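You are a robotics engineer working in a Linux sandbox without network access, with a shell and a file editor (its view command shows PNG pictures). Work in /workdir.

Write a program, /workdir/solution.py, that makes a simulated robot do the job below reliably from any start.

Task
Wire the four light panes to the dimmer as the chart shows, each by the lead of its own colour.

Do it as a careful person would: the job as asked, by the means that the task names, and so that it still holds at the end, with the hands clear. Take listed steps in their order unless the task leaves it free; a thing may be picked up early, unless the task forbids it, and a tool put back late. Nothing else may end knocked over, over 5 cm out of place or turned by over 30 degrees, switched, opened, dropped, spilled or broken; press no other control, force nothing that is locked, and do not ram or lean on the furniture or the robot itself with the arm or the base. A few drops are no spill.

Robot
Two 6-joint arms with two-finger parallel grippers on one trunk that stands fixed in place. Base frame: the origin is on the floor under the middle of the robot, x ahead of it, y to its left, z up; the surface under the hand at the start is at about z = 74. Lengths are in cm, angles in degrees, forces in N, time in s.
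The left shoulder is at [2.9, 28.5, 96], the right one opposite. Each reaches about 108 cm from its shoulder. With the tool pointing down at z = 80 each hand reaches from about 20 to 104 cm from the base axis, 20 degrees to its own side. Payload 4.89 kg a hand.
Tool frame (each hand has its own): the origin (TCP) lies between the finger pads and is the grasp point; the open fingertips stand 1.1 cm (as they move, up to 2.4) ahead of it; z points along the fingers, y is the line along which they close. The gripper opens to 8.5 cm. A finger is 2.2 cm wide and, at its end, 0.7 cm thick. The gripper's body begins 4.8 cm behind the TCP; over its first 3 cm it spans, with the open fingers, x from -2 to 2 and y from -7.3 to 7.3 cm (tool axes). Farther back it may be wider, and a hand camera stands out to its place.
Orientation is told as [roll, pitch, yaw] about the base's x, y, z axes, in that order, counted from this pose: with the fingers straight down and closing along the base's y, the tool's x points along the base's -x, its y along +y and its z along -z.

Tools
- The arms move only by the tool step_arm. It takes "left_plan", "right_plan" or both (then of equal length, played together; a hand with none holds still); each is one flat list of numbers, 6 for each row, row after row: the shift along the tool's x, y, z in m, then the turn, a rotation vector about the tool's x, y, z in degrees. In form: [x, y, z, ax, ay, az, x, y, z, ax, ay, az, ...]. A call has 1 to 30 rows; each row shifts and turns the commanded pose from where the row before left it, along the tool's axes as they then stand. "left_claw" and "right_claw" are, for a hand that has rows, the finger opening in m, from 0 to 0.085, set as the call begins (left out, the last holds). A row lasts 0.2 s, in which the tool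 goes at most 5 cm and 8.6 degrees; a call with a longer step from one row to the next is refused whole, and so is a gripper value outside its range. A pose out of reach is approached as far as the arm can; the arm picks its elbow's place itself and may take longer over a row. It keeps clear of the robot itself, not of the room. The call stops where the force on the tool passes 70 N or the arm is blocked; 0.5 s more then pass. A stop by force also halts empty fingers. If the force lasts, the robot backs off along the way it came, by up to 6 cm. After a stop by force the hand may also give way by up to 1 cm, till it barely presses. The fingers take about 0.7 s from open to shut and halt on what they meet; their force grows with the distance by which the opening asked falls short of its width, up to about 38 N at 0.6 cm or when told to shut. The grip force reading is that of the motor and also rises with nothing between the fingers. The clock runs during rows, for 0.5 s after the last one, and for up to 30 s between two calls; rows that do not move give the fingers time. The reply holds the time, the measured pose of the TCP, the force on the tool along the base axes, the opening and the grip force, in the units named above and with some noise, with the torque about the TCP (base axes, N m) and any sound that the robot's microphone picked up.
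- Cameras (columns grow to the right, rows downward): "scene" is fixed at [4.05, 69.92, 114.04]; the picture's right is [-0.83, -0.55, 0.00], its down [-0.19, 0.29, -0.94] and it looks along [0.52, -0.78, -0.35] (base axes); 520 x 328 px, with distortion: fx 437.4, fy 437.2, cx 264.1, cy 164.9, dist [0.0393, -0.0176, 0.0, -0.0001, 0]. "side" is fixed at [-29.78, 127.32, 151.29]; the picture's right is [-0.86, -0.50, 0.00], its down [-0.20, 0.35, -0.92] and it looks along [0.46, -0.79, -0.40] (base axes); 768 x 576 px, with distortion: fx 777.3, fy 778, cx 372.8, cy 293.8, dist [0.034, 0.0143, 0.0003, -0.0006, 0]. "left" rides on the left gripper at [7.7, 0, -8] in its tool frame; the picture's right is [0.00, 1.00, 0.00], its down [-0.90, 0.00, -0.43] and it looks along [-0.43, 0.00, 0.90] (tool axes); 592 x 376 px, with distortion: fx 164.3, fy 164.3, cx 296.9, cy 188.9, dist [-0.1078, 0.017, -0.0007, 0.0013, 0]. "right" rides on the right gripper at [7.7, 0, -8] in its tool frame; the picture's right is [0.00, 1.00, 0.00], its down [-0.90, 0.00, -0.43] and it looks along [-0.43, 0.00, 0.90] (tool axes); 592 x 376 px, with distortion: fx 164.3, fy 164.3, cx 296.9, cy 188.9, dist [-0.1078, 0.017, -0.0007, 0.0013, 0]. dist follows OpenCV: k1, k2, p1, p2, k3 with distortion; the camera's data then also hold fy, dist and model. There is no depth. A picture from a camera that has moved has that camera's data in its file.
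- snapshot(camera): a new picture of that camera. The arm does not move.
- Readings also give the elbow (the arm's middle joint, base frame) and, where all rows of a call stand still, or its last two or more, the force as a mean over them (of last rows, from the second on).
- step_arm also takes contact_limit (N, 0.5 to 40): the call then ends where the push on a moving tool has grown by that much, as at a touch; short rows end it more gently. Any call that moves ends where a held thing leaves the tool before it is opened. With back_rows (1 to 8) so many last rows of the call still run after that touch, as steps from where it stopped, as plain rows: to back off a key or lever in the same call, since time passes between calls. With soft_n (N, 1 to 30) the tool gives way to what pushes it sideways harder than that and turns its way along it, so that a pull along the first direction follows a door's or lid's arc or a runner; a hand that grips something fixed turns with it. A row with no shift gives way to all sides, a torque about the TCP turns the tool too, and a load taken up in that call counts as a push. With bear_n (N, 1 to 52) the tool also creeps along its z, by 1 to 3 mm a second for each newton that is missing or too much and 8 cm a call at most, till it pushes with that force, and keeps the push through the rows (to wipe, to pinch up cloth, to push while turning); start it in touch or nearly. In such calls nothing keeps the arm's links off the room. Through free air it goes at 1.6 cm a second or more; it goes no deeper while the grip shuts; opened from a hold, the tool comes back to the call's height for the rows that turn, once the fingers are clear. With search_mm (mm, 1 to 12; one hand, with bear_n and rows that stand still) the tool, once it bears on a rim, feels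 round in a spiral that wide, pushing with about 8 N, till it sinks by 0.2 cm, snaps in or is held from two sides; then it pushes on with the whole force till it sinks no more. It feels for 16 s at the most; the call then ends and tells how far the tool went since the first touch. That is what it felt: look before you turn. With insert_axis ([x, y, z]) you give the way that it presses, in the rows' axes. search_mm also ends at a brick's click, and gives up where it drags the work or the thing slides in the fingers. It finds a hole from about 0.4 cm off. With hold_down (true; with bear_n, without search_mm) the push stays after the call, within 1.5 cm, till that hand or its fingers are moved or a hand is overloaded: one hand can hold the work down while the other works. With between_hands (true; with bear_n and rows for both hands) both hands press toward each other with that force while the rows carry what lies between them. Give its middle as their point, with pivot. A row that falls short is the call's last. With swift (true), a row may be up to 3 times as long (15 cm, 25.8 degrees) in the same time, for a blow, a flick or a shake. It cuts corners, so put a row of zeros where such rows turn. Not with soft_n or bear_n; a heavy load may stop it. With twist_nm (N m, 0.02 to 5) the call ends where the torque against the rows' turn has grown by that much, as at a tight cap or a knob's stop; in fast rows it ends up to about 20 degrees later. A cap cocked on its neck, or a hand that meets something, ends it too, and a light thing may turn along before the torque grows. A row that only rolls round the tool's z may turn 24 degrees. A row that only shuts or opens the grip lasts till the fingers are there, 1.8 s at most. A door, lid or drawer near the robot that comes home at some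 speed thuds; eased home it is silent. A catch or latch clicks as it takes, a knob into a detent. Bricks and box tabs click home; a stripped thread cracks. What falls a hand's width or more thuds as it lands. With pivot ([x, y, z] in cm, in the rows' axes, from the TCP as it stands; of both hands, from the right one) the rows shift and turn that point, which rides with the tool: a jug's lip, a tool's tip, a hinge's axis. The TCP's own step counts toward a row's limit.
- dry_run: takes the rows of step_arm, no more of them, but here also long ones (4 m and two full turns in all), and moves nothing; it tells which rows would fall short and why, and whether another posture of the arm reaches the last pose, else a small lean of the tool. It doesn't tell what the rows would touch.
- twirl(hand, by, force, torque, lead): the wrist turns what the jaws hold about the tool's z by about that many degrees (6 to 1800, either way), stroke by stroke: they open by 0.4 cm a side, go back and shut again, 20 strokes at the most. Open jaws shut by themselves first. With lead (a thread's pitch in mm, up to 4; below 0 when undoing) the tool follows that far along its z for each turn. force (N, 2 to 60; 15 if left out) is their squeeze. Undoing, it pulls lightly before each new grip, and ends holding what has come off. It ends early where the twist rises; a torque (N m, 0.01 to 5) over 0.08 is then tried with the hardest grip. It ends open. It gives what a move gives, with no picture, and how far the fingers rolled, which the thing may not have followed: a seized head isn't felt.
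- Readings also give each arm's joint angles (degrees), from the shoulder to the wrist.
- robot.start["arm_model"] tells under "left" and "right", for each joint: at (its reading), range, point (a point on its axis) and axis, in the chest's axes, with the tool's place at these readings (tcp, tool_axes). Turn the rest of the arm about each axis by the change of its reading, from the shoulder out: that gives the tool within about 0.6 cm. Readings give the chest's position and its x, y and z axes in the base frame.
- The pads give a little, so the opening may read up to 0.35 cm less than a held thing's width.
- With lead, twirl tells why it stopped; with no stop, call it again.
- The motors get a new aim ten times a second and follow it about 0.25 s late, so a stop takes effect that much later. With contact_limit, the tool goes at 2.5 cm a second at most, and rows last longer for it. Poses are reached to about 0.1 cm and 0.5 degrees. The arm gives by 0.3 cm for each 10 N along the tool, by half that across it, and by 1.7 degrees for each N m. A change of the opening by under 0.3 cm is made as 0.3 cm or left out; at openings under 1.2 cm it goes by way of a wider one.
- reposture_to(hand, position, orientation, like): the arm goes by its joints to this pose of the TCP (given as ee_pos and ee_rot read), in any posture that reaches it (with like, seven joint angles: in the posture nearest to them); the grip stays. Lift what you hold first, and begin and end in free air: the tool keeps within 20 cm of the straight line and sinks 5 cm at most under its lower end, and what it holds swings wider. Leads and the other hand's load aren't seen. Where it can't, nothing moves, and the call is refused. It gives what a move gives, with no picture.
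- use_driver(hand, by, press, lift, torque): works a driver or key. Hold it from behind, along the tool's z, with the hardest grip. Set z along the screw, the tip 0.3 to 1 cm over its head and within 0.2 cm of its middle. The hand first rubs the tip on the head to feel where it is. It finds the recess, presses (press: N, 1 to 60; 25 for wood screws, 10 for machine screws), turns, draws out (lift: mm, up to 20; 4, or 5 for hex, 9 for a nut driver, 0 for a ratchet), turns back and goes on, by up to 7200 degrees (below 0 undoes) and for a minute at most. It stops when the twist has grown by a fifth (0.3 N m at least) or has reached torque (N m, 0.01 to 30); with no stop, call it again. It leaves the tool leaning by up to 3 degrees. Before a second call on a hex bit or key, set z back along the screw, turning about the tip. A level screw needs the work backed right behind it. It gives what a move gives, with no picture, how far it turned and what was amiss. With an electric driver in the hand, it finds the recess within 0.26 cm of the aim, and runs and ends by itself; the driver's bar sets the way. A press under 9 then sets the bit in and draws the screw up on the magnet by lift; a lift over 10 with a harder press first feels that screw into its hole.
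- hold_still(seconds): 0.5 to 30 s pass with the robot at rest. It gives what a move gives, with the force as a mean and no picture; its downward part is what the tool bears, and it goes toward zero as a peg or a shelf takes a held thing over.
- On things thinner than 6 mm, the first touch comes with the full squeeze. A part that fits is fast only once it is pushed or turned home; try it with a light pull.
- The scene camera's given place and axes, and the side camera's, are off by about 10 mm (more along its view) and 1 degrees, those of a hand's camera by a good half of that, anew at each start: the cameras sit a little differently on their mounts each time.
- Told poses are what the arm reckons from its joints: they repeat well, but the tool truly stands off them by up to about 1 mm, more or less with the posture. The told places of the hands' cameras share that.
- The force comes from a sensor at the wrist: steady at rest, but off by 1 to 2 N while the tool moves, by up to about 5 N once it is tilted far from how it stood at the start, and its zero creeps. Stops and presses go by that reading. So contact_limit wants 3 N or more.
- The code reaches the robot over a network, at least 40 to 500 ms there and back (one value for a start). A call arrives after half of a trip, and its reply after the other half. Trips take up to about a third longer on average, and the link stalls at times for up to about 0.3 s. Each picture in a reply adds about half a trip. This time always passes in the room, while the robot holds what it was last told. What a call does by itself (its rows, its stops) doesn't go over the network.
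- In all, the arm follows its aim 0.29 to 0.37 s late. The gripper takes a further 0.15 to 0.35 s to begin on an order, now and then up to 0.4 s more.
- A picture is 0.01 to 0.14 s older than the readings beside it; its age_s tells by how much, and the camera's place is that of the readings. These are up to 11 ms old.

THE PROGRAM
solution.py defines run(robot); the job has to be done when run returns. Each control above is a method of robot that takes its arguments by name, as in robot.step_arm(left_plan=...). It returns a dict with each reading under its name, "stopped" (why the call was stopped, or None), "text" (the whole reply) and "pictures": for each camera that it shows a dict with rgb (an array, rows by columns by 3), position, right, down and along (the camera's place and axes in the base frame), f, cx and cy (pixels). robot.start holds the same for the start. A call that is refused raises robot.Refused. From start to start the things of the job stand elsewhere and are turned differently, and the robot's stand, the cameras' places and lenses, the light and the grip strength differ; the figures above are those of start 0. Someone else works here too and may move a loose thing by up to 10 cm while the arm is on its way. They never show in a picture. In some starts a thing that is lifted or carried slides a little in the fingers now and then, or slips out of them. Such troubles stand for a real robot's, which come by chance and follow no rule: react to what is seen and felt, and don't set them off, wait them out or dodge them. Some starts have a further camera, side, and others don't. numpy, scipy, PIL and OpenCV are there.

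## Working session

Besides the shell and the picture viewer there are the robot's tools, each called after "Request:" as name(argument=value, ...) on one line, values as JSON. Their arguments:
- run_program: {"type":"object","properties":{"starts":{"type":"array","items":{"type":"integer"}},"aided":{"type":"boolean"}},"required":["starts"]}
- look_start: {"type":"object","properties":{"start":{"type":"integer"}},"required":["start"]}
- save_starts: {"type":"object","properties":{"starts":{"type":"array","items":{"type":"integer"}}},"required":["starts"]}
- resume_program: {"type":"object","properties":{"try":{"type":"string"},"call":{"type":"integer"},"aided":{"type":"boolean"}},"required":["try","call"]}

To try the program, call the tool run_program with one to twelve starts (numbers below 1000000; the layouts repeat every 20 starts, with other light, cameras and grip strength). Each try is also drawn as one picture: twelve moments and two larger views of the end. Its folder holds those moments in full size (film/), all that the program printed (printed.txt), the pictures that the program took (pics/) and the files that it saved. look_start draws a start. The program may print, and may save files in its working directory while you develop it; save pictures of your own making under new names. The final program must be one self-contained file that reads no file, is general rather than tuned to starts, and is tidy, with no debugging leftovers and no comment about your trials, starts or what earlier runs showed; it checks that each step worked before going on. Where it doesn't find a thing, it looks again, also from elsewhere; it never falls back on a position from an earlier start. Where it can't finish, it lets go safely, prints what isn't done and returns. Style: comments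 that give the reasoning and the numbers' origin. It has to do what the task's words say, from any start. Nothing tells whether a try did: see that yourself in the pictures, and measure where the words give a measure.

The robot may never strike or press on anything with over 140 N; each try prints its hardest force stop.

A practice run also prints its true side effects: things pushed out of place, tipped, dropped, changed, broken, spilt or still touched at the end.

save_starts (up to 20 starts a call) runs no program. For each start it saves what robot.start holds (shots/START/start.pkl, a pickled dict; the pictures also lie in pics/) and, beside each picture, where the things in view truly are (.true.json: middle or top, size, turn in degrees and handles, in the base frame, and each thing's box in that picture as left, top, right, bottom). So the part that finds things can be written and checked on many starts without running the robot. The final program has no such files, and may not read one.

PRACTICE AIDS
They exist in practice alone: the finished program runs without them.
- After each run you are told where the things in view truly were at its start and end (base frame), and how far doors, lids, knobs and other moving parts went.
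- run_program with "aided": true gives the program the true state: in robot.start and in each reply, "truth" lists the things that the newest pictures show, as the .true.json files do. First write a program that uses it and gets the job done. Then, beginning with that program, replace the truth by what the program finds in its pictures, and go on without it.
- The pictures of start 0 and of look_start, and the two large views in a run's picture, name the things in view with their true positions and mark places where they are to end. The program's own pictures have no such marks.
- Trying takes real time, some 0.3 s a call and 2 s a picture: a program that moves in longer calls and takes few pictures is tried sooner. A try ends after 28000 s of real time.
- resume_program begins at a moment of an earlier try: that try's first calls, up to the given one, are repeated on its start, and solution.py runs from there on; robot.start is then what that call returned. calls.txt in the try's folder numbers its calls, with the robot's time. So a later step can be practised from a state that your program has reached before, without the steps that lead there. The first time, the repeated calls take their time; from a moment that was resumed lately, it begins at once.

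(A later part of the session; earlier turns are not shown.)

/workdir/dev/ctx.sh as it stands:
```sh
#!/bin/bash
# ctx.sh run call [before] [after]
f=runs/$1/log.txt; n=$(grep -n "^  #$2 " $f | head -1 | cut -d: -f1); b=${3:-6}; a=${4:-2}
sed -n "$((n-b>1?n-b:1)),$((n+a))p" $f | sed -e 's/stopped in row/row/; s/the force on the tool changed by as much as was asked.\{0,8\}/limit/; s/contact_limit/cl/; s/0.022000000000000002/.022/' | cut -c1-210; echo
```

```bash
cd /workdir && grep -v "^  #" runs/046_start206/log.txt | grep -v follow_box | cut -c1-170; echo; for c in 204 674 872 959; do dev/ctx.sh 042_start200 $c 12 0 | grep "> take" | cut -c1-150; done; dev/ctx.sh 042_start200 545 7 3; grep -n "70\b.*STOP\|STOP.*70 N\|STOP.*force" runs/042_start200/log.txt | cut -c1-250
```

```text
> look_over ((47 14 24))
< grasp_for Grasp(left red [43.30,10.95] h-77 s0.70 to=None [41.56,18.24,76.47] [0,0,-77] o2.2 CORD) Plug(red [44.94,10.83,74.55] h-56 s0.70)
< choose Grasp(left red [43.30,10.95] h-77 s0.70 to=None [41.56,18.24,76.47] [0,0,-77] o2.2 CORD) 
> take (Grasp(left red [43.30,10.95] h-77 s0.70 to=None [41.56,18.24,76.47] [0,0,-77] o2.2 CORD))
> put_down ()
> look_over ((47 14 24))
< pairings ((Plug(red [47.24,25.66,74.55] h144 s0.89) red 0))
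< grasp_for Grasp(left red [47.24,25.66] h144 s0.89 to=('red', 0) [47.44,25.51,76.47] [0,0,144] o2.2) Plug(red [47.24,25.66,74.55] h144 s0.89)
< choose Grasp(left red [47.24,25.66] h144 s0.89 to=('red', 0) [47.44,25.51,76.47] [0,0,144] o2.2) 
> take (Grasp(left red [47.24,25.66] h144 s0.89 to=('red', 0) [47.44,25.51,76.47] [0,0,144] o2.2))
< aim Grasp(left red [47.18,25.58] h142 s0.95 to=('red', 0) [47.37,25.43,76.47] [0,0,142] o2.2) 
< aim Grasp(left red [47.14,25.61] h141 s0.92 to=('red', 0) [47.33,25.46,76.47] [0,0,141] o2.2) 
> plug_in (Box(red [57.05,-23.23,78.24] -8.2 [1]) 0)
> hold_box (Box(red [57.10,-23.31,78.27] -8.1 [1]) 0)
< hold_box 0.00 
> find_hole (Box(red [57.10,-23.25,78.27] -7.9 [1]) 0 0.00)
> push_home (Box(red [57.10,-23.25,78.27] -7.9 [1]) 0 0.00)
> look_over ((47 14 24))

> take (Grasp(right red [53.18,-6.49] h4 s0.67 to=None [47.20,-6.96,76.47] [0,0,4] o2.2 CORD))
> take (Grasp(right blue [52.55,-22.03] h-98 s0.75 to=None [53.55,-14.75,76.47] [0,0,82] o2.2 CORD))
> take (Grasp(right blue [44.80,-24.83] h-132 s0.90 to=None [47.22,-22.17,76.47] [0,0,48] o2.2 CORD))
> take (Grasp(right blue [47.30,-24.35] h-108 s0.88 to=None [49.39,-17.94,76.47] [0,0,72] o2.2 CORD))
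  #540 snap right
< follow_box True Box(red [58.17,-24.34,78.27] 14.7 [0])
> hold_box (Box(red [58.17,-24.34,78.27] 14.7 [0]) 1)
  #541 t1113/1167 L 20r [58.34,-18.36,85.88] [8.1,-32.8,-42.4] F[-0.8,-0.6,-1.7] g0.0 {'left_claw': 0.0} 
  #542 t1115/1168 L 1r [58.18,-18.31,83.42] [8.1,-32.8,-42.4] F[-1.2,-0.6,-1.2] g0.0 {'cl': 6} 
  #543 t1116/1170 L 8r [58.16,-18.34,82.86] [7.8,-32.3,-42.6] F[-0.2,-1.0,-0.7] g0.0 {'cl': 4} STOP row 6 (left hand): limit
  #544 t1118/1172 L 5r [57.97,-18.40,82.60] [8.5,-34.0,-42.9] F[-12.2,3.6,40.5] g0.0 {'bear_n': 45.0, 'hold_down': True, 'insert_axis': [0.538, -0.118, 0.835]} 
  #545 t1120/1175 L 7r [57.16,-18.09,80.45] [8.1,-33.3,-42.9] F[-3.5,2.9,2.6] g0.0 {'bear_n': 45.0, 'hold_down': True, 'insert_axis': [0.538, -0.118, 0.835]} STOP row 7 (left hand): the force on the tool passed
! TROUBLE in hold_box : the hold did not build up
! TROUBLE in plug_in : the hold did not build up
  #546 t1122/1177 L 3r [57.11,-18.22,84.74] [8.0,-33.2,-42.9] F[-0.4,-1.3,-1.9] g0.0  

376:  #270 t536/574 L 13r [57.06,6.67,80.03] [-12.3,0.5,-0.9] F[-1.5,0.0,-0.9] g1.07 {'cl': 11} STOP row 12 (left hand): limit rF[10,1,45]
759:  #543 t1116/1170 L 8r [58.16,-18.34,82.86] [7.8,-32.3,-42.6] F[-0.2,-1.0,-0.7] g0.0 {'cl': 4} STOP row 6 (left hand): limit
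761:  #545 t1120/1175 L 7r [57.16,-18.09,80.45] [8.1,-33.3,-42.9] F[-3.5,2.9,2.6] g0.0 {'bear_n': 45.0, 'hold_down': True, 'insert_axis': [0.538, -0.118, 0.835]} STOP row 7 (left hand): the force on the tool passed its limit at 70 N (the readings are
1281:  #899 t1870/1836 R 8r [64.14,-3.58,82.97] [0.0,-0.3,-2.3] F[0.2,-0.4,0.4] g0.0 {'cl': 4} STOP row 8 (right hand): limit
1522:  #1070 t2237/2194 R 13r [56.88,-2.85,80.20] [11.9,-0.1,-2.6] F[-3.3,-1.2,-1.3] g1.07 {'cl': 11} STOP row 12 (right hand): limit lF[11,-4,45]
```

```bash
cd /workdir && ls && ls src dev && wc -l src/*.py && cat dev/mk.sh && cat dev/dbg.py
```

```text
__pycache__
dev
pics
runs
shots
solution.py
src
src_v1
src_v2
src_v3
src_v4
src_v5
src_v6
start0
survey
dev:
base.py
boxes.py
cache.py
cal.pkl
cam.py
cases8.py
ctx.sh
dbg.py
e1.py
e2.py
e3.py
ed.py
lib.py
m_left0.png
m_left1.png
m_right0.png
m_right1.png
m_scene0.png
m_scene1.png
mk.sh
mkw7.py
mkw8.py
mock.py
mock2.py
mont.py
ov.py
pic.py
probe.py
probes.py
pulls.py
push.py
push2.py
push3.py
rp.py
summ.py
t.png
t1.py
t10.py
t11.py
t12.py
t13.py
t14.py
t15.py
t16.py
t17.py
t18.py
t19.py
t2.png
t2.py
t20.py
t21.py
t22.py
t23.py
t24.py
t25.py
t26.py
t27.py
t28.py
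t3.py
t30.py
t31.py
t4.py
t5.py
t6.py
t7.py
t8.py
t9.py
takes.py
tile.py
v1.py
v2.py
v3.py
v4.py
v5.py
v6.py
w1.py
w2.py
w3.py
w4.py
w5.py
w6.py
w7.py
w8.py
w9.py
x1.py
x2.py
x3.py

src:
a_head.py
b_view.py
c_rings.py
d_plugs.py
e_arm.py
f_rig.py
g_plan.py
h_job.py
   47 src/a_head.py
   84 src/b_view.py
  176 src/c_rings.py
  245 src/d_plugs.py
  133 src/e_arm.py
  117 src/f_rig.py
  189 src/g_plan.py
  663 src/h_job.py
 1654 total
#!/bin/bash
# mk.sh [extra files]: builds solution.py from src, with dev files appended
cd /workdir; cat src/[a-x]_*.py "$@" > solution.py; python -m py_compile solution.py

# ======== dev overlay (never part of the final program)
import time as _time, pickle as _pickle
_f=lambda a,n=2:'['+','.join(f'{v:.{n}f}' for v in np.ravel(a))+']'
_LOG=open('log.txt','w')
def log(*a): print(*a,file=_LOG,flush=True)
class _Spy:
    def __init__(s,r): s.r=r; s.start=r.start; s.Refused=r.Refused; s.n=0; s.truth=[]; s.truths={}; s.snaps=[]; s.t0=_time.time()
    def snapshot(s,**k):
        x=s.r.snapshot(**k); s.n+=1; s.truth=x.get('truth',[]); s.truths[s.n]=s.truth; s.snaps.append(s.n); log(f'  #{s.n} snap',k['camera']); return x
    def step_arm(s,**k):
        x=s.r.step_arm(**k); s.n+=1
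        hs=[h for h in HANDS if h+'_plan' in k]; hold=[f"{h[0]}F{_f(x[h+'_contact_force'],0)}" for h in HANDS if h not in hs and x[h+'_contact_force'][2]>15]
        o={a.replace('contact_limit','cl'):(np.round(b,3).tolist() if not isinstance(b,bool) else b) for a,b in k.items() if 'plan' not in a}
        extra=[l for l in x['text'].splitlines() if l.startswith('heard') or ':' not in l]
        log(f"  #{s.n} t{x['t']:.0f}/{_time.time()-s.t0:.0f}",*[f"{h[0].upper()} {len(k[h+'_plan'])//6}r {_f(x[h+'_ee_pos'])} {_f(x[h+'_ee_rot'],1)} F{_f(x[h+'_contact_force'],1)} g{x[h+'_finger_gap']}" for h in hs],o or '',('STOP '+x['stopped'].replace('stopped in row','row').replace('the force on the tool changed by as much as was asked','limit').split(';')[0][:90]) if x['stopped'] else '',*extra,*hold)
        return x
    def __getattr__(s,a): return getattr(s.r,a)
def _d(x):
    if isinstance(x,Grasp): return f"Grasp({x.hand} {x.plug.colour} {_f(x.plug.middle[:2])} h{x.plug.heading:.0f} s{x.plug.score:.2f} to={(x.socket[0].kinds[0],x.socket[1]) if x.socket else None} {_f(x.pose.place)} {_f(x.pose.angles,0)} o{x.opening:.1f}{' CORD' if x.by_cord else ''})"
    if isinstance(x,Box): return f"Box({x.kinds[0]} {_f(x.middle)} {x.yaw:.1f} {list(x.plugged)})"
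    if isinstance(x,Pose): return f"{_f(x.place)}{_f(x.angles,0)}"
    if isinstance(x,(tuple,list)): return '('+' '.join(map(_d,x))+')'
    if isinstance(x,View): return 'V'
    if isinstance(x,np.ndarray): return _f(x,1)
    if isinstance(x,Plug): return f'Plug({x.colour} {_f(x.middle)} h{x.heading:.0f} s{x.score:.2f})'
    if isinstance(x,float): return f'{x:.2f}'
    if callable(x): return 'fn'
    return str(x)
_LOOKS=[]
def _trace(name):
    f=getattr(Job,name,None)
    if f is None: return
    def g(self,*a,**k):
        if name not in ('make_way','follow_box','pairings','aim','choose','carry','grasp_for'): log('>',name,_d(a))
        try: r=f(self,*a,**k)
        except Trouble as e:
            log('! TROUBLE in',name,':',e)
            if not getattr(e,'told',0): e.told=1; print(f'#{self.robot.n} {name}: {e}'.replace('stopped in row','row').replace('the force on the tool changed by as much as was asked','limit').split(';')[0][:100])
            raise
        if name=='pairings':
            r=list(r)
            if r: log('<',name,_d([(p,s[0].kinds[0],s[1]) for p,s in r]))
        elif name=='look_over':
            _LOOKS.append(([(len(self.robot.snaps)-4+k,self.robot.snaps[k-4],v.camera.mount.copy(),v.camera.white) for k,v in enumerate(self.views)],[(b.kinds,b.middle.copy(),b.yaw,dict(b.plugged)) for b in self.boxes],[(t['name'],t.get('centre')) for n in self.robot.snaps[-4:] for t in self.robot.truths[n]]))
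            _pickle.dump(_LOOKS,open('looks.pkl','wb'))
            if self.doubtful: print('#',self.robot.n,'doubtful',_d(self.doubtful))
        elif (r is not None and (name!='make_way' or r)) or name=='choose': log('<',name,_d(r),_d(a[0]) if name in('follow_box','grasp_for') else '')
        return r
    setattr(Job,name,g)
for _n in 'blind_grasp calibrate follow_box choose take hold_box find_hole push_home press_again plug_in put_down aim pairings carry look_over grasp_for draw_out brace lift_screen release_screen make_way haul_in'.split(): _trace(_n)
_run=run
def run(robot):
    spy=_Spy(robot)
    _run(spy)
    print('calls',spy.n,'real',round(_time.time()-spy.t0))
```

```bash
cd /workdir && cat src/h_job.py | sed -n 1,420p
```

```text
# ---------------------------------------------------------------- the job

WIDE_OPEN = 8.5     # the fingers then hide the least of a picture
FEW_CORDS = 0.6     # less cord than this (cm) under the fingers is only blur from nearby
GENTLE_PULL = 4.5   # above the noise of a moving hand's force reading, below the 7 N at which a box slides

# How the pin is tried: (left, up, droop). The hole takes it from 0.2 cm off, so steps of 0.27 leave no gaps; up and
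# down come first, as that is how a plug shifts between the pads. A cord may also have lifted the plug's rear until
# the pin met the table, at 14 degrees; such a plug only goes in with the hand tipped forward by as much.
PROBES = [(0, 0, 0), (0, 0.27, 0), (0, 0, 14), (0, -0.27, 0), (0, 0, 7),
          (0.23, 0.14, 0), (-0.23, -0.14, 0), (-0.23, 0.14, 0), (0.23, -0.14, 0),
          (0.2, 0.1, 14), (-0.2, 0.1, 14), (0, -0.54, 0), (0, 0.54, 0)]
FREE_PIN = 0.66     # a pin that lies in line gets 0.7 to 0.95 cm deep under a light push; one that binds, less

# A pin that binds in its socket is rocked by these (pitch, yaw, push). A plug may sit 8 degrees askew between the
# pads, but past a pitch of 3 the hand would meet a screen's frame. A plug latches at 12 to 17 N and may slide
# between the pads from 18 N on, so more than that is tried last.
ROCKING = [(pitch, yaw, 16.5) for pitch, yaw in ((-1.5, 0), (1.5, 0), (0, -1.5), (0, 1.5), (-3, 0), (3, 0),
                                                 (-5.5, 0), (0, -2.5), (0, 2.5), (-8, 0))]
ROCKING += [(pitch, yaw, push) for push in (19.0, 22.0) for pitch, yaw in ((3, 0), (-7, 0), (0, -2), (0, 2), (-7, 0))]

# From where the table is pictured (x, distance from the middle, height); the later ones when a plug is not found.
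OVERVIEWS = [(47, 14, 24), (38, 9, 22), (50, 26, 28), (55, 9, 28), (38, 26, 26)]


class Job(Rig):
    def __init__(self, robot):
        super().__init__(robot)
        self.wanted = []        # (box, socket index, colour) for all eight sockets
        self.doubtful = []      # (box, socket index) where a plug sits that may not be latched
        self.views = []         # the latest pictures: two of the boxes' fronts, then two from above
        self.plugs = {}         # the loose plugs in them, by colour
        self.held = None        # the grasp, while a plug is in a hand
        self.pull = GENTLE_PULL     # how hard that hand may pull at the cord; 0 once the cord has held it back
        self.holder = None      # the hand that presses on a box
        self.lifter = None      # the hand that holds a screen up
        self.shifts = 0         # how often a screen has been moved out of the way
        self.unchecked = []     # (box, colour) for each try that is left to draw a lead from under a box
        self.tried = []         # the grasps that did not end in a socket, so that they are not simply repeated
        self.freed = None       # the colour of the plug that was last laid free
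        self.covered = set()    # the colours of which a plug looked clear from afar but not from near
        self.nearest = np.inf   # the least x at which a plug has been seen: the table reaches that far
        self.setbacks = collections.Counter()       # failed steps, by the lead's colour

    # ---- looking

    def station(self, hand, x, y, z, pitch=0):
        """A pose on this hand's side of the dimmer (before that is found: of the robot's middle)."""
        middle = self.boxes[0].middle[1] if self.boxes else 0.0
        return Pose([x, middle + self.arms[hand].side * y, TABLE_Z + z], [0, pitch, 0])

    def look_with_both(self, x, y, z, pitch=0):
        """Both hands go to like places on their own sides and take a picture."""
        def goal(hand):
            # Near its shoulder a hand cannot tip as far forward, and near a box it has to stay higher.
            poses = [self.station(hand, x, y, z + higher, pitch * share)
                     for higher in (0, 5, 10) for share in (1.0, 0.8, 0.6)]
            return next((pose for pose in poses if self.room(hand, pose, WIDE_OPEN) > 1.0), poses[0])

        # The hand that is farther over to the other side makes way first, unless the other hems it in.
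        order = sorted(HANDS, key=lambda hand: self.arms[hand].side * (self.pose(hand).place - goal(hand).place)[1])
        for hand in order if self.route(order[0], goal(order[0]), WIDE_OPEN) else order[::-1]:
            self.travel(hand, goal(hand), WIDE_OPEN)
        return [self.look(hand) for hand in HANDS]

    def park(self, hand):
        """The fingers stay a little open: shutting as they set off, they might catch an arching cord."""
        if not self.pose(hand).is_near(self.arms[hand].parked, 1.0):
            self.travel(hand, self.arms[hand].parked, OPENING)

    def survey(self):
        """Find the boxes, calibrate both cameras on their rings, and read the chart."""
        self.move({hand: [self.pose(hand).at_height(max(self.pose(hand).place[2], OVER_SCREENS_Z + 3))] for hand in HANDS})
        self.look_with_both(44, 14, 28)     # a camera's first picture tells it the table's colour
        for x, y in ((41, 14), (36, 20), (44, 14), (32, 14)):
            self.boxes = []
            views = self.look_with_both(x, y, 17, -40)
            self.boxes = find_boxes(views) or []
            if self.boxes and self.calibrate(views):
                break
        else:
            raise Trouble("the dimmer and the screens were not found")
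        for hand, x, y, z in (("left", 46, 14, 32), ("right", 46, 14, 32), ("left", 52, 0, 36), ("right", 38, 0, 40)):
            self.park(other_hand(hand))
            self.travel(hand, self.station(hand, x, y, z, -70))
            order = read_chart(self.look(hand), self.boxes[0])
            if order:
                break
        else:
            raise Trouble("the chart could not be read")
        self.wanted = [(self.boxes[0], index, colour) for index, colour in enumerate(order)]
        self.wanted += [(box, index, colour) for box in self.boxes[1:] for index, colour in enumerate(box.kinds)]
        self.unchecked = [pair for pair in itertools.product(self.boxes, COLOURS) for _ in range(3)]

    def calibrate(self, views):
        """A camera's told mount is off by up to a centimetre. The rings stand still, so seeing them with
        the hand turned several ways shows that error. Tells whether the pictures then agree."""
        for hand in HANDS:
            self.park(other_hand(hand))
            for pitch, turn, distance, sight in ((-40, 0, 18, 30), (-40, -35, 20, 30), (-40, 35, 20, 30),
                                                 (-58, 0, 20, 22), (-15, 0, 19, 35)):
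                pose = viewing_pose(self.boxes[0].middle, [0, pitch, turn * self.arms[hand].side], distance, sight)
                if self.room(hand, pose, WIDE_OPEN) > 1.0:
                    self.travel(hand, pose, WIDE_OPEN)
                    views = views + [self.look(hand)]
        mounts = [camera.mount for camera in self.cameras.values()]
        for reach in (2.0, 0.6):    # first within the uncalibrated error, short of the next ring; then close by
            sightings = sight_rings(views, self.boxes, reach)
            if len(sightings) < 24:
                return False
            misses = adjust(sightings, self.boxes, mounts)
        seen = {(box, index) for _, box, index, _ in sightings}
        return len(seen) == 8 and np.percentile(misses, 80) < 1.0

    def follow_box(self, box, views):
        """Bring a box's pose up to date, as it may have been moved. Tells whether its rings were seen."""
        sightings = sight_rings(views, [box], 1.5)
        score, found = max((search_box(view, box.kinds, box) for view in views), key=lambda result: result[0])
        found.plugged = box.plugged
        # The search is coarse, so it is heeded only if more rings show where it puts the box.
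        if score > CLEAR_BOX and len(sight_rings(views, [found], 1.5)) > len(sightings):
            box.middle, box.yaw = found.middle, found.yaw
            sightings = sight_rings(views, [box], 1.5)
        if sightings:
            adjust(sightings, [box], yaw_doubt=3.0)
        return bool(sightings)

    def look_over(self, overview):
        """Picture the boxes and the table, and check what is in each socket."""
        self.views = self.look_with_both(self.boxes[0].middle[0] - 16, 14, 17, -40)
        for box in self.boxes:
            self.follow_box(box, self.views)
        self.views += self.look_with_both(*overview)
        self.doubtful = []
        for box, index, colour in self.wanted:
            # A cord may hide a plug from one camera, or pass for one, so what is believed changes only if all agree.
            seen = {plug_in_socket(view, box, index, colour) for view in self.views
                    if view.shows(view.project(box.at(-2.0, box.offsets[index])))}
            if index in box.plugged and seen == {False} and self.ring_shows(box, index):
                del box.plugged[index]
            elif index not in box.plugged and seen == {True} and not self.ring_shows(box, index):
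                box.plugged[index] = colour
                self.doubtful.append((box, index))
        for colour in COLOURS:
            plugs = loose_plugs(self.views, colour, self.boxes) if self.open_sockets(colour) else []
            self.plugs[colour] = [plug for plug in plugs if plug.score > SURE_PLUG or self.among_leads(plug.middle)]
            self.nearest = min([self.nearest] + [plug.middle[0] for plug in plugs if plug.score > CLEAR_PLUG])

    def ring_shows(self, box, index):
        """Whether the socket looks empty from the front; from above, a plug may pass for the ring."""
        return any(match_ring(view, box.kinds[index], box.socket(index), box.yaw, 1.0) is not None
                   for view in self.views[:2])

    # ---- choosing

    def open_sockets(self, colour=None):
        return [(box, index) for box, index, wanted in self.wanted if index not in box.plugged and colour in (None, wanted)]

    def among_leads(self, place):
        """Whether this place is in front of the row of boxes; other things stand beyond its ends."""
        return abs(place[1] - self.boxes[0].middle[1]) < 30

    def pairings(self, plugs, sockets):
        """Each of a lead's loose plugs with its socket. A lead lies as a U; its left end has to go to
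        the socket on the left, or the cord gets a loop and is then barely long enough."""
        if len(plugs) == 2:
            left = unit(plugs[0].heading + 90) + unit(plugs[1].heading + 90)
            plugs = sorted(plugs, key=lambda plug: plug.middle @ left)
            sockets = sorted(sockets, key=lambda socket: socket[0].socket(socket[1])[1])
        return zip(plugs, sockets)

    def grasp_for(self, plug, socket):
        """The square grasp for that socket if the plug lies free; else one that serves to lay it free, or None."""
        square, choices = None, []
        if socket:
            cords = Cords(self.views, self.boxes, plug.middle, 7.0, plug)
            square, choices = square_grasp(self.arms, self.boxes, plug, socket), body_grasps(cords, plug)
            in_the_way = max(cords.under(plug.middle + 0.2 * unit(plug.heading), plug.heading, 1.7, OPENING / 2 + 0.7))
            if square and in_the_way < FEW_CORDS and not any(map(square.is_like, self.tried)):
                return square
        choices = [*choices, *cord_grasps(Cords(self.views, self.boxes, plug.middle, 13.0), plug)]
        return cheapest_grasp(self.arms, self.boxes, choices, self.tried) or square

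    def blind_grasp(self, plug):
        """A grasp on the body of a covered plug, for when its cord offers no hold either; or None."""
        cords = Cords(self.views, self.boxes, plug.middle, 7.0, plug)
        grasp = cheapest_grasp(self.arms, self.boxes, body_grasps(cords, plug), self.tried)
        if grasp:
            grasp.blind, grasp.gaps = True, (grasp.gaps[0], grasp.gaps[1] + 0.4)    # a cord may come along
        return grasp

    def choose(self, at_a_loss):
        """The next grasp, or None if no plug is seen that can be taken. Where a lead has too few plugs in
        plain view, what half fits a plug is taken for a covered one; when at a loss, whatever fits at all."""
        choices = []
        for colour, plugs in self.plugs.items():
            sockets = self.open_sockets(colour)
            bar = SURE_PLUG if colour in self.covered else CLEAR_PLUG
            clear = [plug for plug in plugs if plug.score > bar][:len(sockets)]
            covered = [(plug, None) for plug in plugs[len(clear):] if plug.score > HALF_PLUG or at_a_loss]
            for plug, socket in [*self.pairings(clear, sockets), *covered[:2 * (len(clear) < len(sockets))]]:
                # Plugs near the boxes go first, before seated leads come to lie over them. A lead's end for the
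                # screen goes before its other end, which opens the U; once begun, the lead is finished, and a
                # plug that has been laid free is taken at once. A lead that has given trouble waits, and
                # so does a plug that has been taken before and is still in the same place.
                rank = 3 * self.setbacks[colour] - plug.middle[0] / 2 - 3 * (len(sockets) == 1)
                rank += 2 * sum(last.plug.colour == colour and np.linalg.norm(last.plug.middle - plug.middle) < 3
                                for last in self.tried)
                if socket:
                    rank -= 3 * (not socket[0].is_dimmer)
                    rank -= 10 * (colour == self.freed)
                choices.append((rank + (0 if socket else 10 * (1 - plug.score)), plug, socket))
        choices.sort(key=lambda choice: choice[0])
        grasps = (self.grasp_for(plug, socket) for _, plug, socket in choices)
        blind = (self.blind_grasp(plug) for _, plug, _ in choices if at_a_loss and plug.score > HALF_PLUG)
        return next(filter(None, itertools.chain(grasps, blind)), None)

    def free_spots(self, grasp, miss):
        """Poses in which to lay the held plug down, the best first: on bare table well clear of the boxes, within
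        the lead's length, and turned so that the plug can then be taken squarely. `miss` tells by how much a
        place falls short of where the plug should go; without it, it stays near the hand."""
        here, colour = self.pose(grasp.hand), grasp.plug.colour
        cords = Cords(self.views, self.boxes, here.place, 22.0, None if grasp.by_cord else grasp.plug)
        seated = [box.socket(index) for box, index, wanted in self.wanted if wanted == colour and index in box.plugged]
        # A lead is 60 cm long. But where a plug is only guessed at, the cord may have been taken anywhere.
        leashes = [(socket, 38 if grasp.plug.score > CLEAR_PLUG else np.linalg.norm(grasp.pose.place - socket) + 2)
                   for socket in seated]
        choices = []
        for dx, dy, turn in itertools.product(np.arange(-18, 19, 2.0), np.arange(-18, 19, 2.0), (0, 40, -40, 80, -80)):
            turned = here.angles[2] + turn - grasp.pose.angles[2]
            pose = Pose(here.at_height(grasp.pose.place[2]).place + [dx, dy, 0], grasp.pose.angles + [0, 0, turned])
            to_plug = Rotation.from_euler("z", turned, degrees=True).apply(grasp.plug.middle - grasp.pose.place)
            plug, shift = Plug(colour, pose.place + to_plug, grasp.plug.heading + turned, 1.0), pose.place - grasp.pose.place
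            clear = min((box.middle - plug.middle) @ unit(box.yaw) for box in self.boxes
                        if box.is_dimmer or abs((plug.middle - box.middle) @ unit(box.yaw + 90)) < box.width / 2 + 7)
            # A cord can only pull, so then the hand has to go ahead of the plug, by more than the slack.
            follows = not grasp.by_cord or (shift @ unit(plug.heading) < -5 and shift @ unit(grasp.plug.heading) < 0)
            if follows and clear > 10 and plug.middle[0] > self.nearest and self.among_leads(plug.middle) \
                    and all(np.linalg.norm(pose.place - socket) < length for socket, length in leashes):
                cost = miss(plug.middle) / 2 if miss else np.hypot(dx, dy) / 8
                clutter = max(cords.under(plug.middle, plug.heading, 4.0, 3.5))
                choices.append((cost + abs(turn) / 40 + clutter / 2, plug, pose))
        for _, plug, pose in sorted(choices, key=lambda choice: choice[0]):
            if room_for_grasp(self.arms, grasp.hand, self.boxes, pose, grasp.opening) > 0.5 \
                    and all(square_grasp(self.arms, self.boxes, plug, socket) for socket in self.open_sockets(colour)):
                yield pose

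    # ---- handling a plug

    def take(self, grasp):
        """Look at the plug again on the way down, as it may have been moved, and shut the fingers on it."""
        hand = grasp.hand
        self.tried.append(grasp)
        self.park(other_hand(hand))
        self.travel(hand, grasp.pose.shifted(8.5 * UP), grasp.opening)
        if grasp.blind:
            self.covered.discard(grasp.plug.colour)
        else:
            grasp = self.aim(grasp)
        if grasp.socket:
            self.move({hand: [grasp.pose.shifted(4 * UP)]}, rest=1, contact_limit=6)
            grasp = self.aim(grasp)
        above = grasp.pose.shifted(0.8 * UP)
        if self.move({hand: [above]}, rest=1, contact_limit=6):
            raise Trouble("something is in the way of the fingers")
        self.settle(hand, above)
        if self.move({hand: [grasp.pose]}, step=0.2, contact_limit=4):
            if not self.pose(hand).is_near(grasp.pose, 0.35):
                raise Trouble("the fingers did not get down to the plug")
            # A fingertip stands on a cord, and would pinch it against the table in shutting.
            self.move({hand: [self.pose(hand).shifted(0.15 * UP)]}, rest=1)
        self.shut_on(grasp)

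    def aim(self, grasp):
        """The grasp again, from a new picture of its plug."""
        view, old = self.look(grasp.hand), grasp.plug
        plug = fit_plug(view, old.colour, old.middle, old.heading + np.arange(-12, 12.1, 1.5), 0.8, 0.05)
        if plug.score < CLEAR_PLUG:
            self.covered.add(plug.colour)
            raise Trouble("the plug is covered, or not where it was")
        if not grasp.socket:
            return Grasp(plug, grasp.hand, grasp.pose.shifted(plug.middle - old.middle), grasp.opening, grasp.gaps)
        again = square_grasp(self.arms, self.boxes, plug, grasp.socket)
        if again is None or abs(again.pose.angles[2] - grasp.pose.angles[2]) > 45:
            raise Trouble("the plug cannot be taken squarely after all")
        return again

    def shut_on(self, grasp):
        """Shut the fingers, and open them again if they meet nothing, or a cord along with the plug."""
        self.grip(grasp.hand, 0.0)
        gap = self.gap(grasp.hand)
        if not grasp.gaps[0] < gap < grasp.gaps[1]:
            self.grip(grasp.hand, grasp.opening)
            raise Trouble(f"the fingers shut to {gap} cm, which is not the plug's width")
        self.held, self.pull = grasp, GENTLE_PULL

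    def carry(self, hand, goal):
        """Travel with a plug, and give way if a cord pulls. Tilting the hand changes the force reading
        too, by 1 N in 9 degrees, so the way is cut into pieces that turn it no more than that."""
        route, steps, first = self.route(hand, goal, 0.0), [self.pose(hand)], 0
        if route is None:
            raise Trouble(f"the {hand} hand has no free way")
        for pose in route:
            steps += steps[-1].towards(pose, 2.0)
        for last, pose in enumerate(steps):
            if pose is steps[-1] or np.linalg.norm((pose.angles - steps[first].angles) * [1, 1, 0.25]) > 7:
                if self.move({hand: steps[first + 1:last + 1]}, contact_limit=self.pull or GENTLE_PULL):
                    here = self.pose(hand).place
                    reached = min(range(first, last + 1), key=lambda k: np.linalg.norm(steps[k].place - here))
                    self.move({hand: steps[max(0, reached - 3):reached][::-1]}, contact_limit=10)
                    self.pull = 0.0
                    raise Trouble("a cord holds the hand back")
                first = last
        if self.gap(hand) < self.held.gaps[0] / 2:
            raise Trouble("the plug slipped out")

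    def put_down(self, miss=None):
        """Lay the held plug on a free spot; if a cord does not let it get there, then right here or where it came from."""
        grasp, hand = self.held, self.held.hand
        free = list(itertools.islice(self.free_spots(grasp, miss), 1)) if self.pull else []
        for spot in [*free, None, grasp.pose]:
            here = self.pose(hand)
            spot = spot or Pose([*here.place[:2], grasp.pose.place[2]], [*grasp.pose.angles[:2], here.angles[2]])
            if self.gap(hand) > grasp.gaps[0] / 2 and spot.place[0] > min(self.nearest, grasp.pose.place[0]) - 2:
                try:
                    self.carry(hand, spot.shifted(1.2 * UP))
                except Trouble:
                    continue
                self.move({hand: [spot.shifted(0.1 * UP)]}, step=0.2, contact_limit=4)
                break
        self.held = None
        self.grip(hand, max(grasp.opening, self.gap(hand) + 1.0))

    def haul_in(self, colour):
        """A plug that is nowhere on the table may hang over its near edge: draw it up by the cord. Tells whether it did."""
        found = runs_off(self.views[2:], colour, self.nearest + 1)
        if found is None:
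            return False
        place, heading = found
        tips = np.array([*place[:2], max(GRASP_Z - FINGERTIP, place[2] - 1.5)])       # the cord in the middle of the pads
        unseen = Plug(colour, place + 4 * unit(heading), heading, 0.0)
        choices = [(0.0, grasp) for grasp in both_hands_grasps(unseen, tips, 0, heading, 2 * OPENING, CORD_GAPS)]
        grasp = cheapest_grasp(self.arms, self.boxes, choices, self.tried)
        if grasp:
            self.take(grasp)
            self.put_down(lambda spot: -2 * spot[0])
        return bool(grasp)

    # ---- a box in the way

    def free_a_lead(self):
        """Draw a lead from under a box, and tell whether there was one. A cord cannot
        slide under a box, so what has been seen to lie free is not checked again."""
        while self.unchecked:
            box, colour = self.unchecked.pop(0)
            # The far camera sees too little of a cord in a box's shade.
            place = runs_under(min(self.views[2:], key=lambda view: np.linalg.norm(view.place - box.middle)), box, colour)
            if place is not None and self.draw_out(box, colour, place):
                return True
        return False

    def draw_out(self, box, colour, place):
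        """A box that stands on a cord would be dragged along, so one hand sees to the box
        while the other draws the lead out. Tells whether there was room for both."""
        helper = "left" if place[1] > self.boxes[0].middle[1] else "right"

        def help_for(grasp):
            balls = None if grasp.hand == helper else way_down(self.arms[grasp.hand], grasp.pose, grasp.opening)
            poses = [] if balls is None else helping_poses(box, place)
            opening = 0.0 if box.is_dimmer else FRAME_OPENING
            return next((pose for pose in poses if self.room(helper, pose, opening, balls) > 0.4), None)

        # The plug nearer to that place is on the strand that runs farther under the box.
        choices = [(cost + np.linalg.norm(plug.middle - place) / 5, grasp)
                   for plug in self.plugs[colour] if plug.score > CLEAR_PLUG
                   for cost, grasp in body_grasps(Cords(self.views, self.boxes, plug.middle, 7.0, plug), plug)
                   if help_for(grasp)]
        grasp = cheapest_grasp(self.arms, self.boxes, choices, self.tried)
        if grasp is None:
            return False
        self.take(grasp)
        self.pull = 0.0     # should the helper fail, the plug stays here
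        pose = help_for(grasp)
        if box.is_dimmer:
            self.travel(helper, pose, 0.0, contact_limit=8)
            self.move({helper: [pose.shifted(1.3 * unit(box.yaw))]}, step=0.3, contact_limit=5)
            self.pull = 12.0    # twice the friction under half of its weight
            aim = grasp.plug.middle - 12 * unit(box.yaw)        # straight away from the fingertips
            self.put_down(lambda spot: np.linalg.norm(spot - aim))
            self.park(helper)
        else:
            self.lift_screen(helper, box, pose)
            self.pull = GENTLE_PULL
            self.put_down(lambda spot: -np.linalg.norm(spot - place))       # the farther away, the more cord comes out
        return True

    def lift_screen(self, hand, screen, pose):
        """Take a screen by its frame and raise it by a few cords' thickness."""
        self.travel(hand, pose.at_height(OVER_SCREENS_Z), FRAME_OPENING)
        self.lifter = hand
        if self.move({hand: [pose]}, rest=1, contact_limit=5):
            raise Trouble("the screen's frame is not where it was expected")
        self.grip(hand, 0.0)
        if abs(self.gap(hand) - FRAME_THICKNESS) > 0.5:
            raise Trouble("the fingers did not take the screen's frame")
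        # The foot's weight lies in front of the frame, so the foot swings back by some 0.15 cm; the hand makes up for that.
        self.move({hand: [pose.shifted(1.4 * UP - 0.15 * unit(screen.yaw))]}, step=0.3, rest=2)
        if self.force(hand)[2] > -6:        # half of its weight
            raise Trouble("the screen did not come up")

    def make_way(self, box, index):
        """If a screen's frame leaves the hand no room at this socket, set the screen a little back and aside.
        Tells whether it did. Two such shifts in all keep it well within 5 cm of its place."""
        hand = plugging_hand(box, index)
        arm = self.arms[hand]
        way = way_in(arm, box, index, arm.side * max(ROLLS))
        for screen in self.boxes[1:]:
            if screen is not box and way is not None and room_to_boxes(way, [screen]) < 0.4 and self.shifts < 2:
```

```bash
cd /workdir && cat src/h_job.py | sed -n 420,700p
```

```text
            if screen is not box and way is not None and room_to_boxes(way, [screen]) < 0.4 and self.shifts < 2:
                self.park(other_hand(hand))
                for pose in helping_poses(screen, None):
                    if self.room(hand, pose, FRAME_OPENING) > 0.4:
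                        self.shifts += 1
                        self.lift_screen(hand, screen, pose)
                        away = 1.3 * unit(screen.yaw) + arm.side * 1.0 * unit(screen.yaw + 90)
                        self.move({hand: [self.pose(hand).shifted(away)]}, step=0.3, contact_limit=5)
                        return True
        return False

    def release_screen(self):
        hand, self.lifter = self.lifter, None
        if self.gap(hand) < FRAME_OPENING - 1:
            self.move({hand: [self.pose(hand).at_height(TABLE_Z + FRAME_HEIGHT - 0.6)]}, step=0.2, contact_limit=5)
            self.grip(hand, FRAME_OPENING)
        self.move({hand: [self.pose(hand).at_height(OVER_SCREENS_Z)]}, step=1.5)

    # ---- plugging in

    def face_socket(self, box, index, distance):
        """Pictures of the socket by the hand that holds the plug, one after the other. The hand tips forward,
        which brings the box out from behind the fingers, and stands aside, or the cord would hide the ring."""
        hand = self.held.hand
        for aside in self.arms[hand].side * np.array([2.5, -2.5, 6.0]):
            for pitch, turn in itertools.product((-30, -20, -42), (0, 25, -25)):
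                pose = viewing_pose(box.socket(index), [0, pitch, box.yaw + turn], distance, aside=aside)
                if self.room(hand, pose, OPENING) > 0.8 and self.route(hand, pose, 0.0):
                    self.carry(hand, pose)
                    yield self.look(hand)
                    break

    def hold_box(self, box, index):
        """The other hand presses the box onto the table with its shut fingertips, and leaves the push on.
        Gives the roll that keeps the plugging hand clear of it."""
        hand = plugging_hand(box, index)
        hold = best_hold(self.arms, self.boxes, box, index, hand)
        if hold is None:
            raise Trouble("there is no room to hold the box")
        holder, (pose, roll) = other_hand(hand), hold
        self.travel(holder, pose.at_height(max(pose.place[2] + 3, TRAVEL_Z)), 0.0)
        self.holder = holder
        if self.move({holder: [pose.shifted(0.8 * UP)]}, contact_limit=6) \
                or not self.move({holder: [pose.shifted(-0.6 * UP)]}, step=0.2, contact_limit=4):
            raise Trouble("the box's top is not where it was expected")
        idle, press = self.force(holder), dict(bear_n=HOLD_FORCE, hold_down=True, insert_axis=(-pose.axes[2]).tolist())
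        self.move({holder: []}, rest=5, **press)
        # As it bends, the arm also shoves the box on with 5 to 14 N, which would add to the plug's push.
        # So it is drawn back until it pulls against that push instead.
        shove = (self.force(holder) - idle - HOLD_PULL * unit(box.yaw)) * [1, 1, 0]
        self.move({holder: [self.pose(holder).shifted(ARM_GIVE * shove)]}, step=0.25, rest=3, **press)
        if self.force(holder)[2] < 0.7 * HOLD_FORCE:
            raise Trouble("the hold did not build up")
        return roll

    def release_box(self):
        holder, self.holder = self.holder, None
        self.move({holder: [self.pose(holder).shifted(4.5 * UP)]}, step=1.5)

    def depth(self, box):
        """How deep the held plug's pin is behind the box's front."""
        pose = self.pose(self.held.hand)
        return (pose.place + pose.axes @ pin_tip(self.held.droop, self.held.lag) - box.middle) @ unit(box.yaw)

    def probe(self, box, index, roll, left, up, droop):
        """Push the held plug's pin lightly at the socket or beside it. Gives how deep it got."""
        held, inward = self.held, unit(box.yaw)
        held.droop = droop
        ready = plugging_pose(box, index, -0.55, roll, droop, held.lag).shifted(left * unit(box.yaw + 90) + up * UP)
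        self.move({held.hand: [ready]}, step=0.5, contact_limit=12)
        self.settle(held.hand, ready)
        # A pin slides in with up to 7 N; on the box's front the push rises at once.
        self.move({held.hand: [ready.shifted(1.55 * inward)]}, step=0.12, contact_limit=11)
        if self.gap(held.hand) < held.gaps[0] / 2:
            raise Trouble("the plug slipped out")
        return self.depth(box)

    def draw_back(self, box, clearance):
        """Draw the held plug straight back until its pin is this far from the box's front."""
        hand = self.held.hand
        self.move({hand: [self.pose(hand).shifted(-(self.depth(box) + clearance) * unit(box.yaw))]}, step=0.4)

    def find_hole(self, box, index, roll):
        """Feel for the socket with the held plug's pin, and leave the pin part way in."""
        held, depths = self.held, {}
        self.carry(held.hand, plugging_pose(box, index, -0.8, roll))
        for left, up, droop in PROBES:
            if not droop or self.room(held.hand, plugging_pose(box, index, 0.0, roll, droop), OPENING) > 0:
                depth = self.probe(box, index, roll, left, up, droop)
                if depth > FREE_PIN:
                    return
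                self.draw_back(box, 0.6)
                depths[left, up, droop] = depth + held.lag
                # The least depth is that of the box's front. The arm gives by 0.1 cm; the rest is the plug's lag.
                held.lag = min(min(depths.values()) - 0.1, 0.3)
                if max(depths.values()) - held.lag > FREE_PIN:
                    break
        # If the pin has at least been in the socket's mouth, it may yet be rocked in.
        if self.probe(box, index, roll, *max(depths, key=depths.get)) < 0.3:
            self.draw_back(box, 1.8)
            raise Trouble("the pin did not find the socket")

    def push_home(self, box, index, roll):
        """Push the plug on in small steps until its latch is heard, then let go with both hands."""
        hand, inward = self.held.hand, unit(box.yaw)
        droop, pitch, turn, rocking = self.held.droop, 0.0, 0.0, list(ROCKING)
        pin = pin_tip(droop, self.held.lag) + [0.5, 0.0, 0.0]       # the middle of its part in the socket
        for _ in range(45):
            if self.heard("snap") or not rocking or self.depth(box) > PIN_LENGTH + 0.8:
                break
            here, push = self.pose(hand), -self.force(hand) @ inward
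            pitch, turn, wanted = rocking.pop(0) if push > 14.5 else (pitch, turn, 18.0)     # what has eased it is kept
            goal = Pose(here.place + here.axes @ pin, leaning(box.yaw + turn, roll, pitch - droop))
            # The arm gives by 0.05 cm for each newton at the pin. Yielding to the side also keeps the pin from binding.
            shift = np.clip(0.05 * (wanted - push), -0.1, 0.17) * inward + 0.008 * (self.force(hand) + push * inward)
            if self.move({hand: [goal.shifted(shift - goal.axes @ pin)]}, step=0.1, rest=1):
                break
        if not self.heard("snap"):
            self.move({hand: []}, rest=5)       # the latch may still be creeping over
        if not self.heard("snap"):
            # The first move only takes the bend out of the arm.
            self.move({hand: [Pose(self.pose(hand).place - 1.2 * inward, leaning(box.yaw, roll, -droop))]}, step=0.2)
            self.draw_back(box, 1.8)
            raise Trouble("the plug did not latch")
        box.plugged[index], self.held = self.held.plug.colour, None
        self.grip(hand, OPENING)
        unbent = self.pose(hand).shifted(-0.8 * inward)     # or the pads would scrape up the box's front
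        self.move({hand: [unbent, unbent.shifted(-2.5 * unbent.axes[:, 2])]}, step=1.0)
        self.release_box()
        self.move({hand: [self.pose(hand).shifted(2.3 * UP - 3 * inward)]})

    def plug_in(self, box, index):
        """Bring the held plug to its socket, have the other hand hold the box, and plug it in."""
        # With the camera 26 cm off, the hand is still clear of a box that has been moved 10 cm towards it.
        if not any(self.follow_box(box, [view]) for view in self.face_socket(box, index, 26.0)):
            raise Trouble("the socket is not in view")
        roll = self.hold_box(box, index)
        # Only now does the box stand as it will for the push.
        for view in self.face_socket(box, index, 19.5):
            sightings = sight_rings([view], [box], 1.2)
            if any(seen == index for _, _, seen, _ in sightings):
                adjust(sightings, [box], yaw_doubt=1.5)
                break
        self.find_hole(box, index, roll)
        self.push_home(box, index, roll)

    def press_again(self, box, index):
        """Take a plug where it hangs in its socket, and latch it."""
        hand, colour = plugging_hand(box, index), box.plugged.pop(index)
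        self.park(other_hand(hand))
        self.travel(hand, plugging_pose(box, index, -8.0).at_height(TRAVEL_Z + 3), OPENING)
        roll = self.hold_box(box, index)
        pose = plugging_pose(box, index, PIN_LENGTH - 0.9, roll)      # it stands out by 0.4 cm to its whole pin
        self.travel(hand, pose.shifted(-3 * pose.axes[:, 2]), OPENING)
        if self.move({hand: [pose]}, step=0.5, contact_limit=6):
            raise Trouble("something is in the way of the fingers")
        below = box.at(-12.0, box.offsets[index], PLUG_RADIUS - SOCKET_HEIGHT)      # where to lay it if it has to come out
        self.shut_on(Grasp(Plug(colour, below, box.yaw, 1.0), hand, Pose([*below[:2], GRASP_Z], [0, 0, box.yaw])))
        self.push_home(box, index, roll)

    # ---- the whole

    def let_go(self):
        """Free the box and lay down the plug, whichever is in hand, and lift the fingers clear."""
        if self.lifter:
            self.release_screen()
        if self.holder:
            self.release_box()
        if self.held:
            with contextlib.suppress(Trouble):      # the plug has to go down even if the other hand cannot make room
                self.park(other_hand(self.held.hand))
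            self.put_down()
        for hand in HANDS:
            if self.pose(hand).place[2] < TRAVEL_Z - 1:
                self.move({hand: [self.pose(hand).at_height(TRAVEL_Z)]})

    def wire(self):
        """Look, do the next thing, and look again, until every plug is seen in its socket."""
        misses = 0      # looks in a row that showed no plug to take
        colour = None   # of the lead in hand
        for _ in range(100):
            try:
                self.let_go()
                if colour and not self.pull:        # its cord held the hand back, so it may yet be caught under a box
                    self.unchecked += [(box, colour) for box in self.boxes if colour not in box.plugged.values()]
                colour = None
                self.look_over(OVERVIEWS[misses % len(OVERVIEWS)])
                if self.free_a_lead():
                    continue
                if self.doubtful:
                    self.press_again(*self.doubtful[0])
                    continue
                if not self.open_sockets():
                    return
                grasp = self.choose(at_a_loss=misses >= 2)
                if grasp is None and any(self.haul_in(lead) for lead in COLOURS if self.open_sockets(lead)):
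                    continue
                misses = 0 if grasp else misses + 1
                if grasp is None:
                    raise Trouble("no plug was found that can be taken")
                if grasp.socket and self.make_way(*grasp.socket):
                    continue
                colour = grasp.plug.colour
                self.take(grasp)
                if grasp.socket:
                    self.plug_in(*grasp.socket)
                    self.tried.remove(grasp)
                else:
                    self.freed = colour
            except Trouble:
                self.setbacks[colour] += 1
                self.freed = None
                if sum(self.setbacks.values()) > 25:
                    raise
                self.stand_clear()
        raise Trouble("the leads could not be laid free")

    def stand_clear(self):
        """Let go of everything and take both hands up and away, as far as that can be done safely."""
        with contextlib.suppress(Trouble):
            self.let_go()
        # The hand that is farther over to the other side goes first; if the other is in its way, it tries again.
        for hand in 2 * sorted(HANDS, key=lambda hand: self.arms[hand].side * self.pose(hand).place[1]):
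            with contextlib.suppress(Trouble):
                self.park(hand)

    def report(self):
        undone = [f"the {colour} lead in " + (f"dimmer socket {index + 1}" if box.is_dimmer else "its pane's socket")
                  for box, index, colour in self.wanted if index not in box.plugged or (box, index) in self.doubtful]
        if not self.wanted:
            print("Not done: nothing has been wired.")
        else:
            print("Not done: " + "; ".join(undone) + "." if undone else "All four panes are wired as the chart shows.")


def run(robot):
    job = Job(robot)
    try:
        job.survey()
        job.wire()
    except Trouble as trouble:
        print("Giving up:", trouble)
    job.stand_clear()
    job.report()
```

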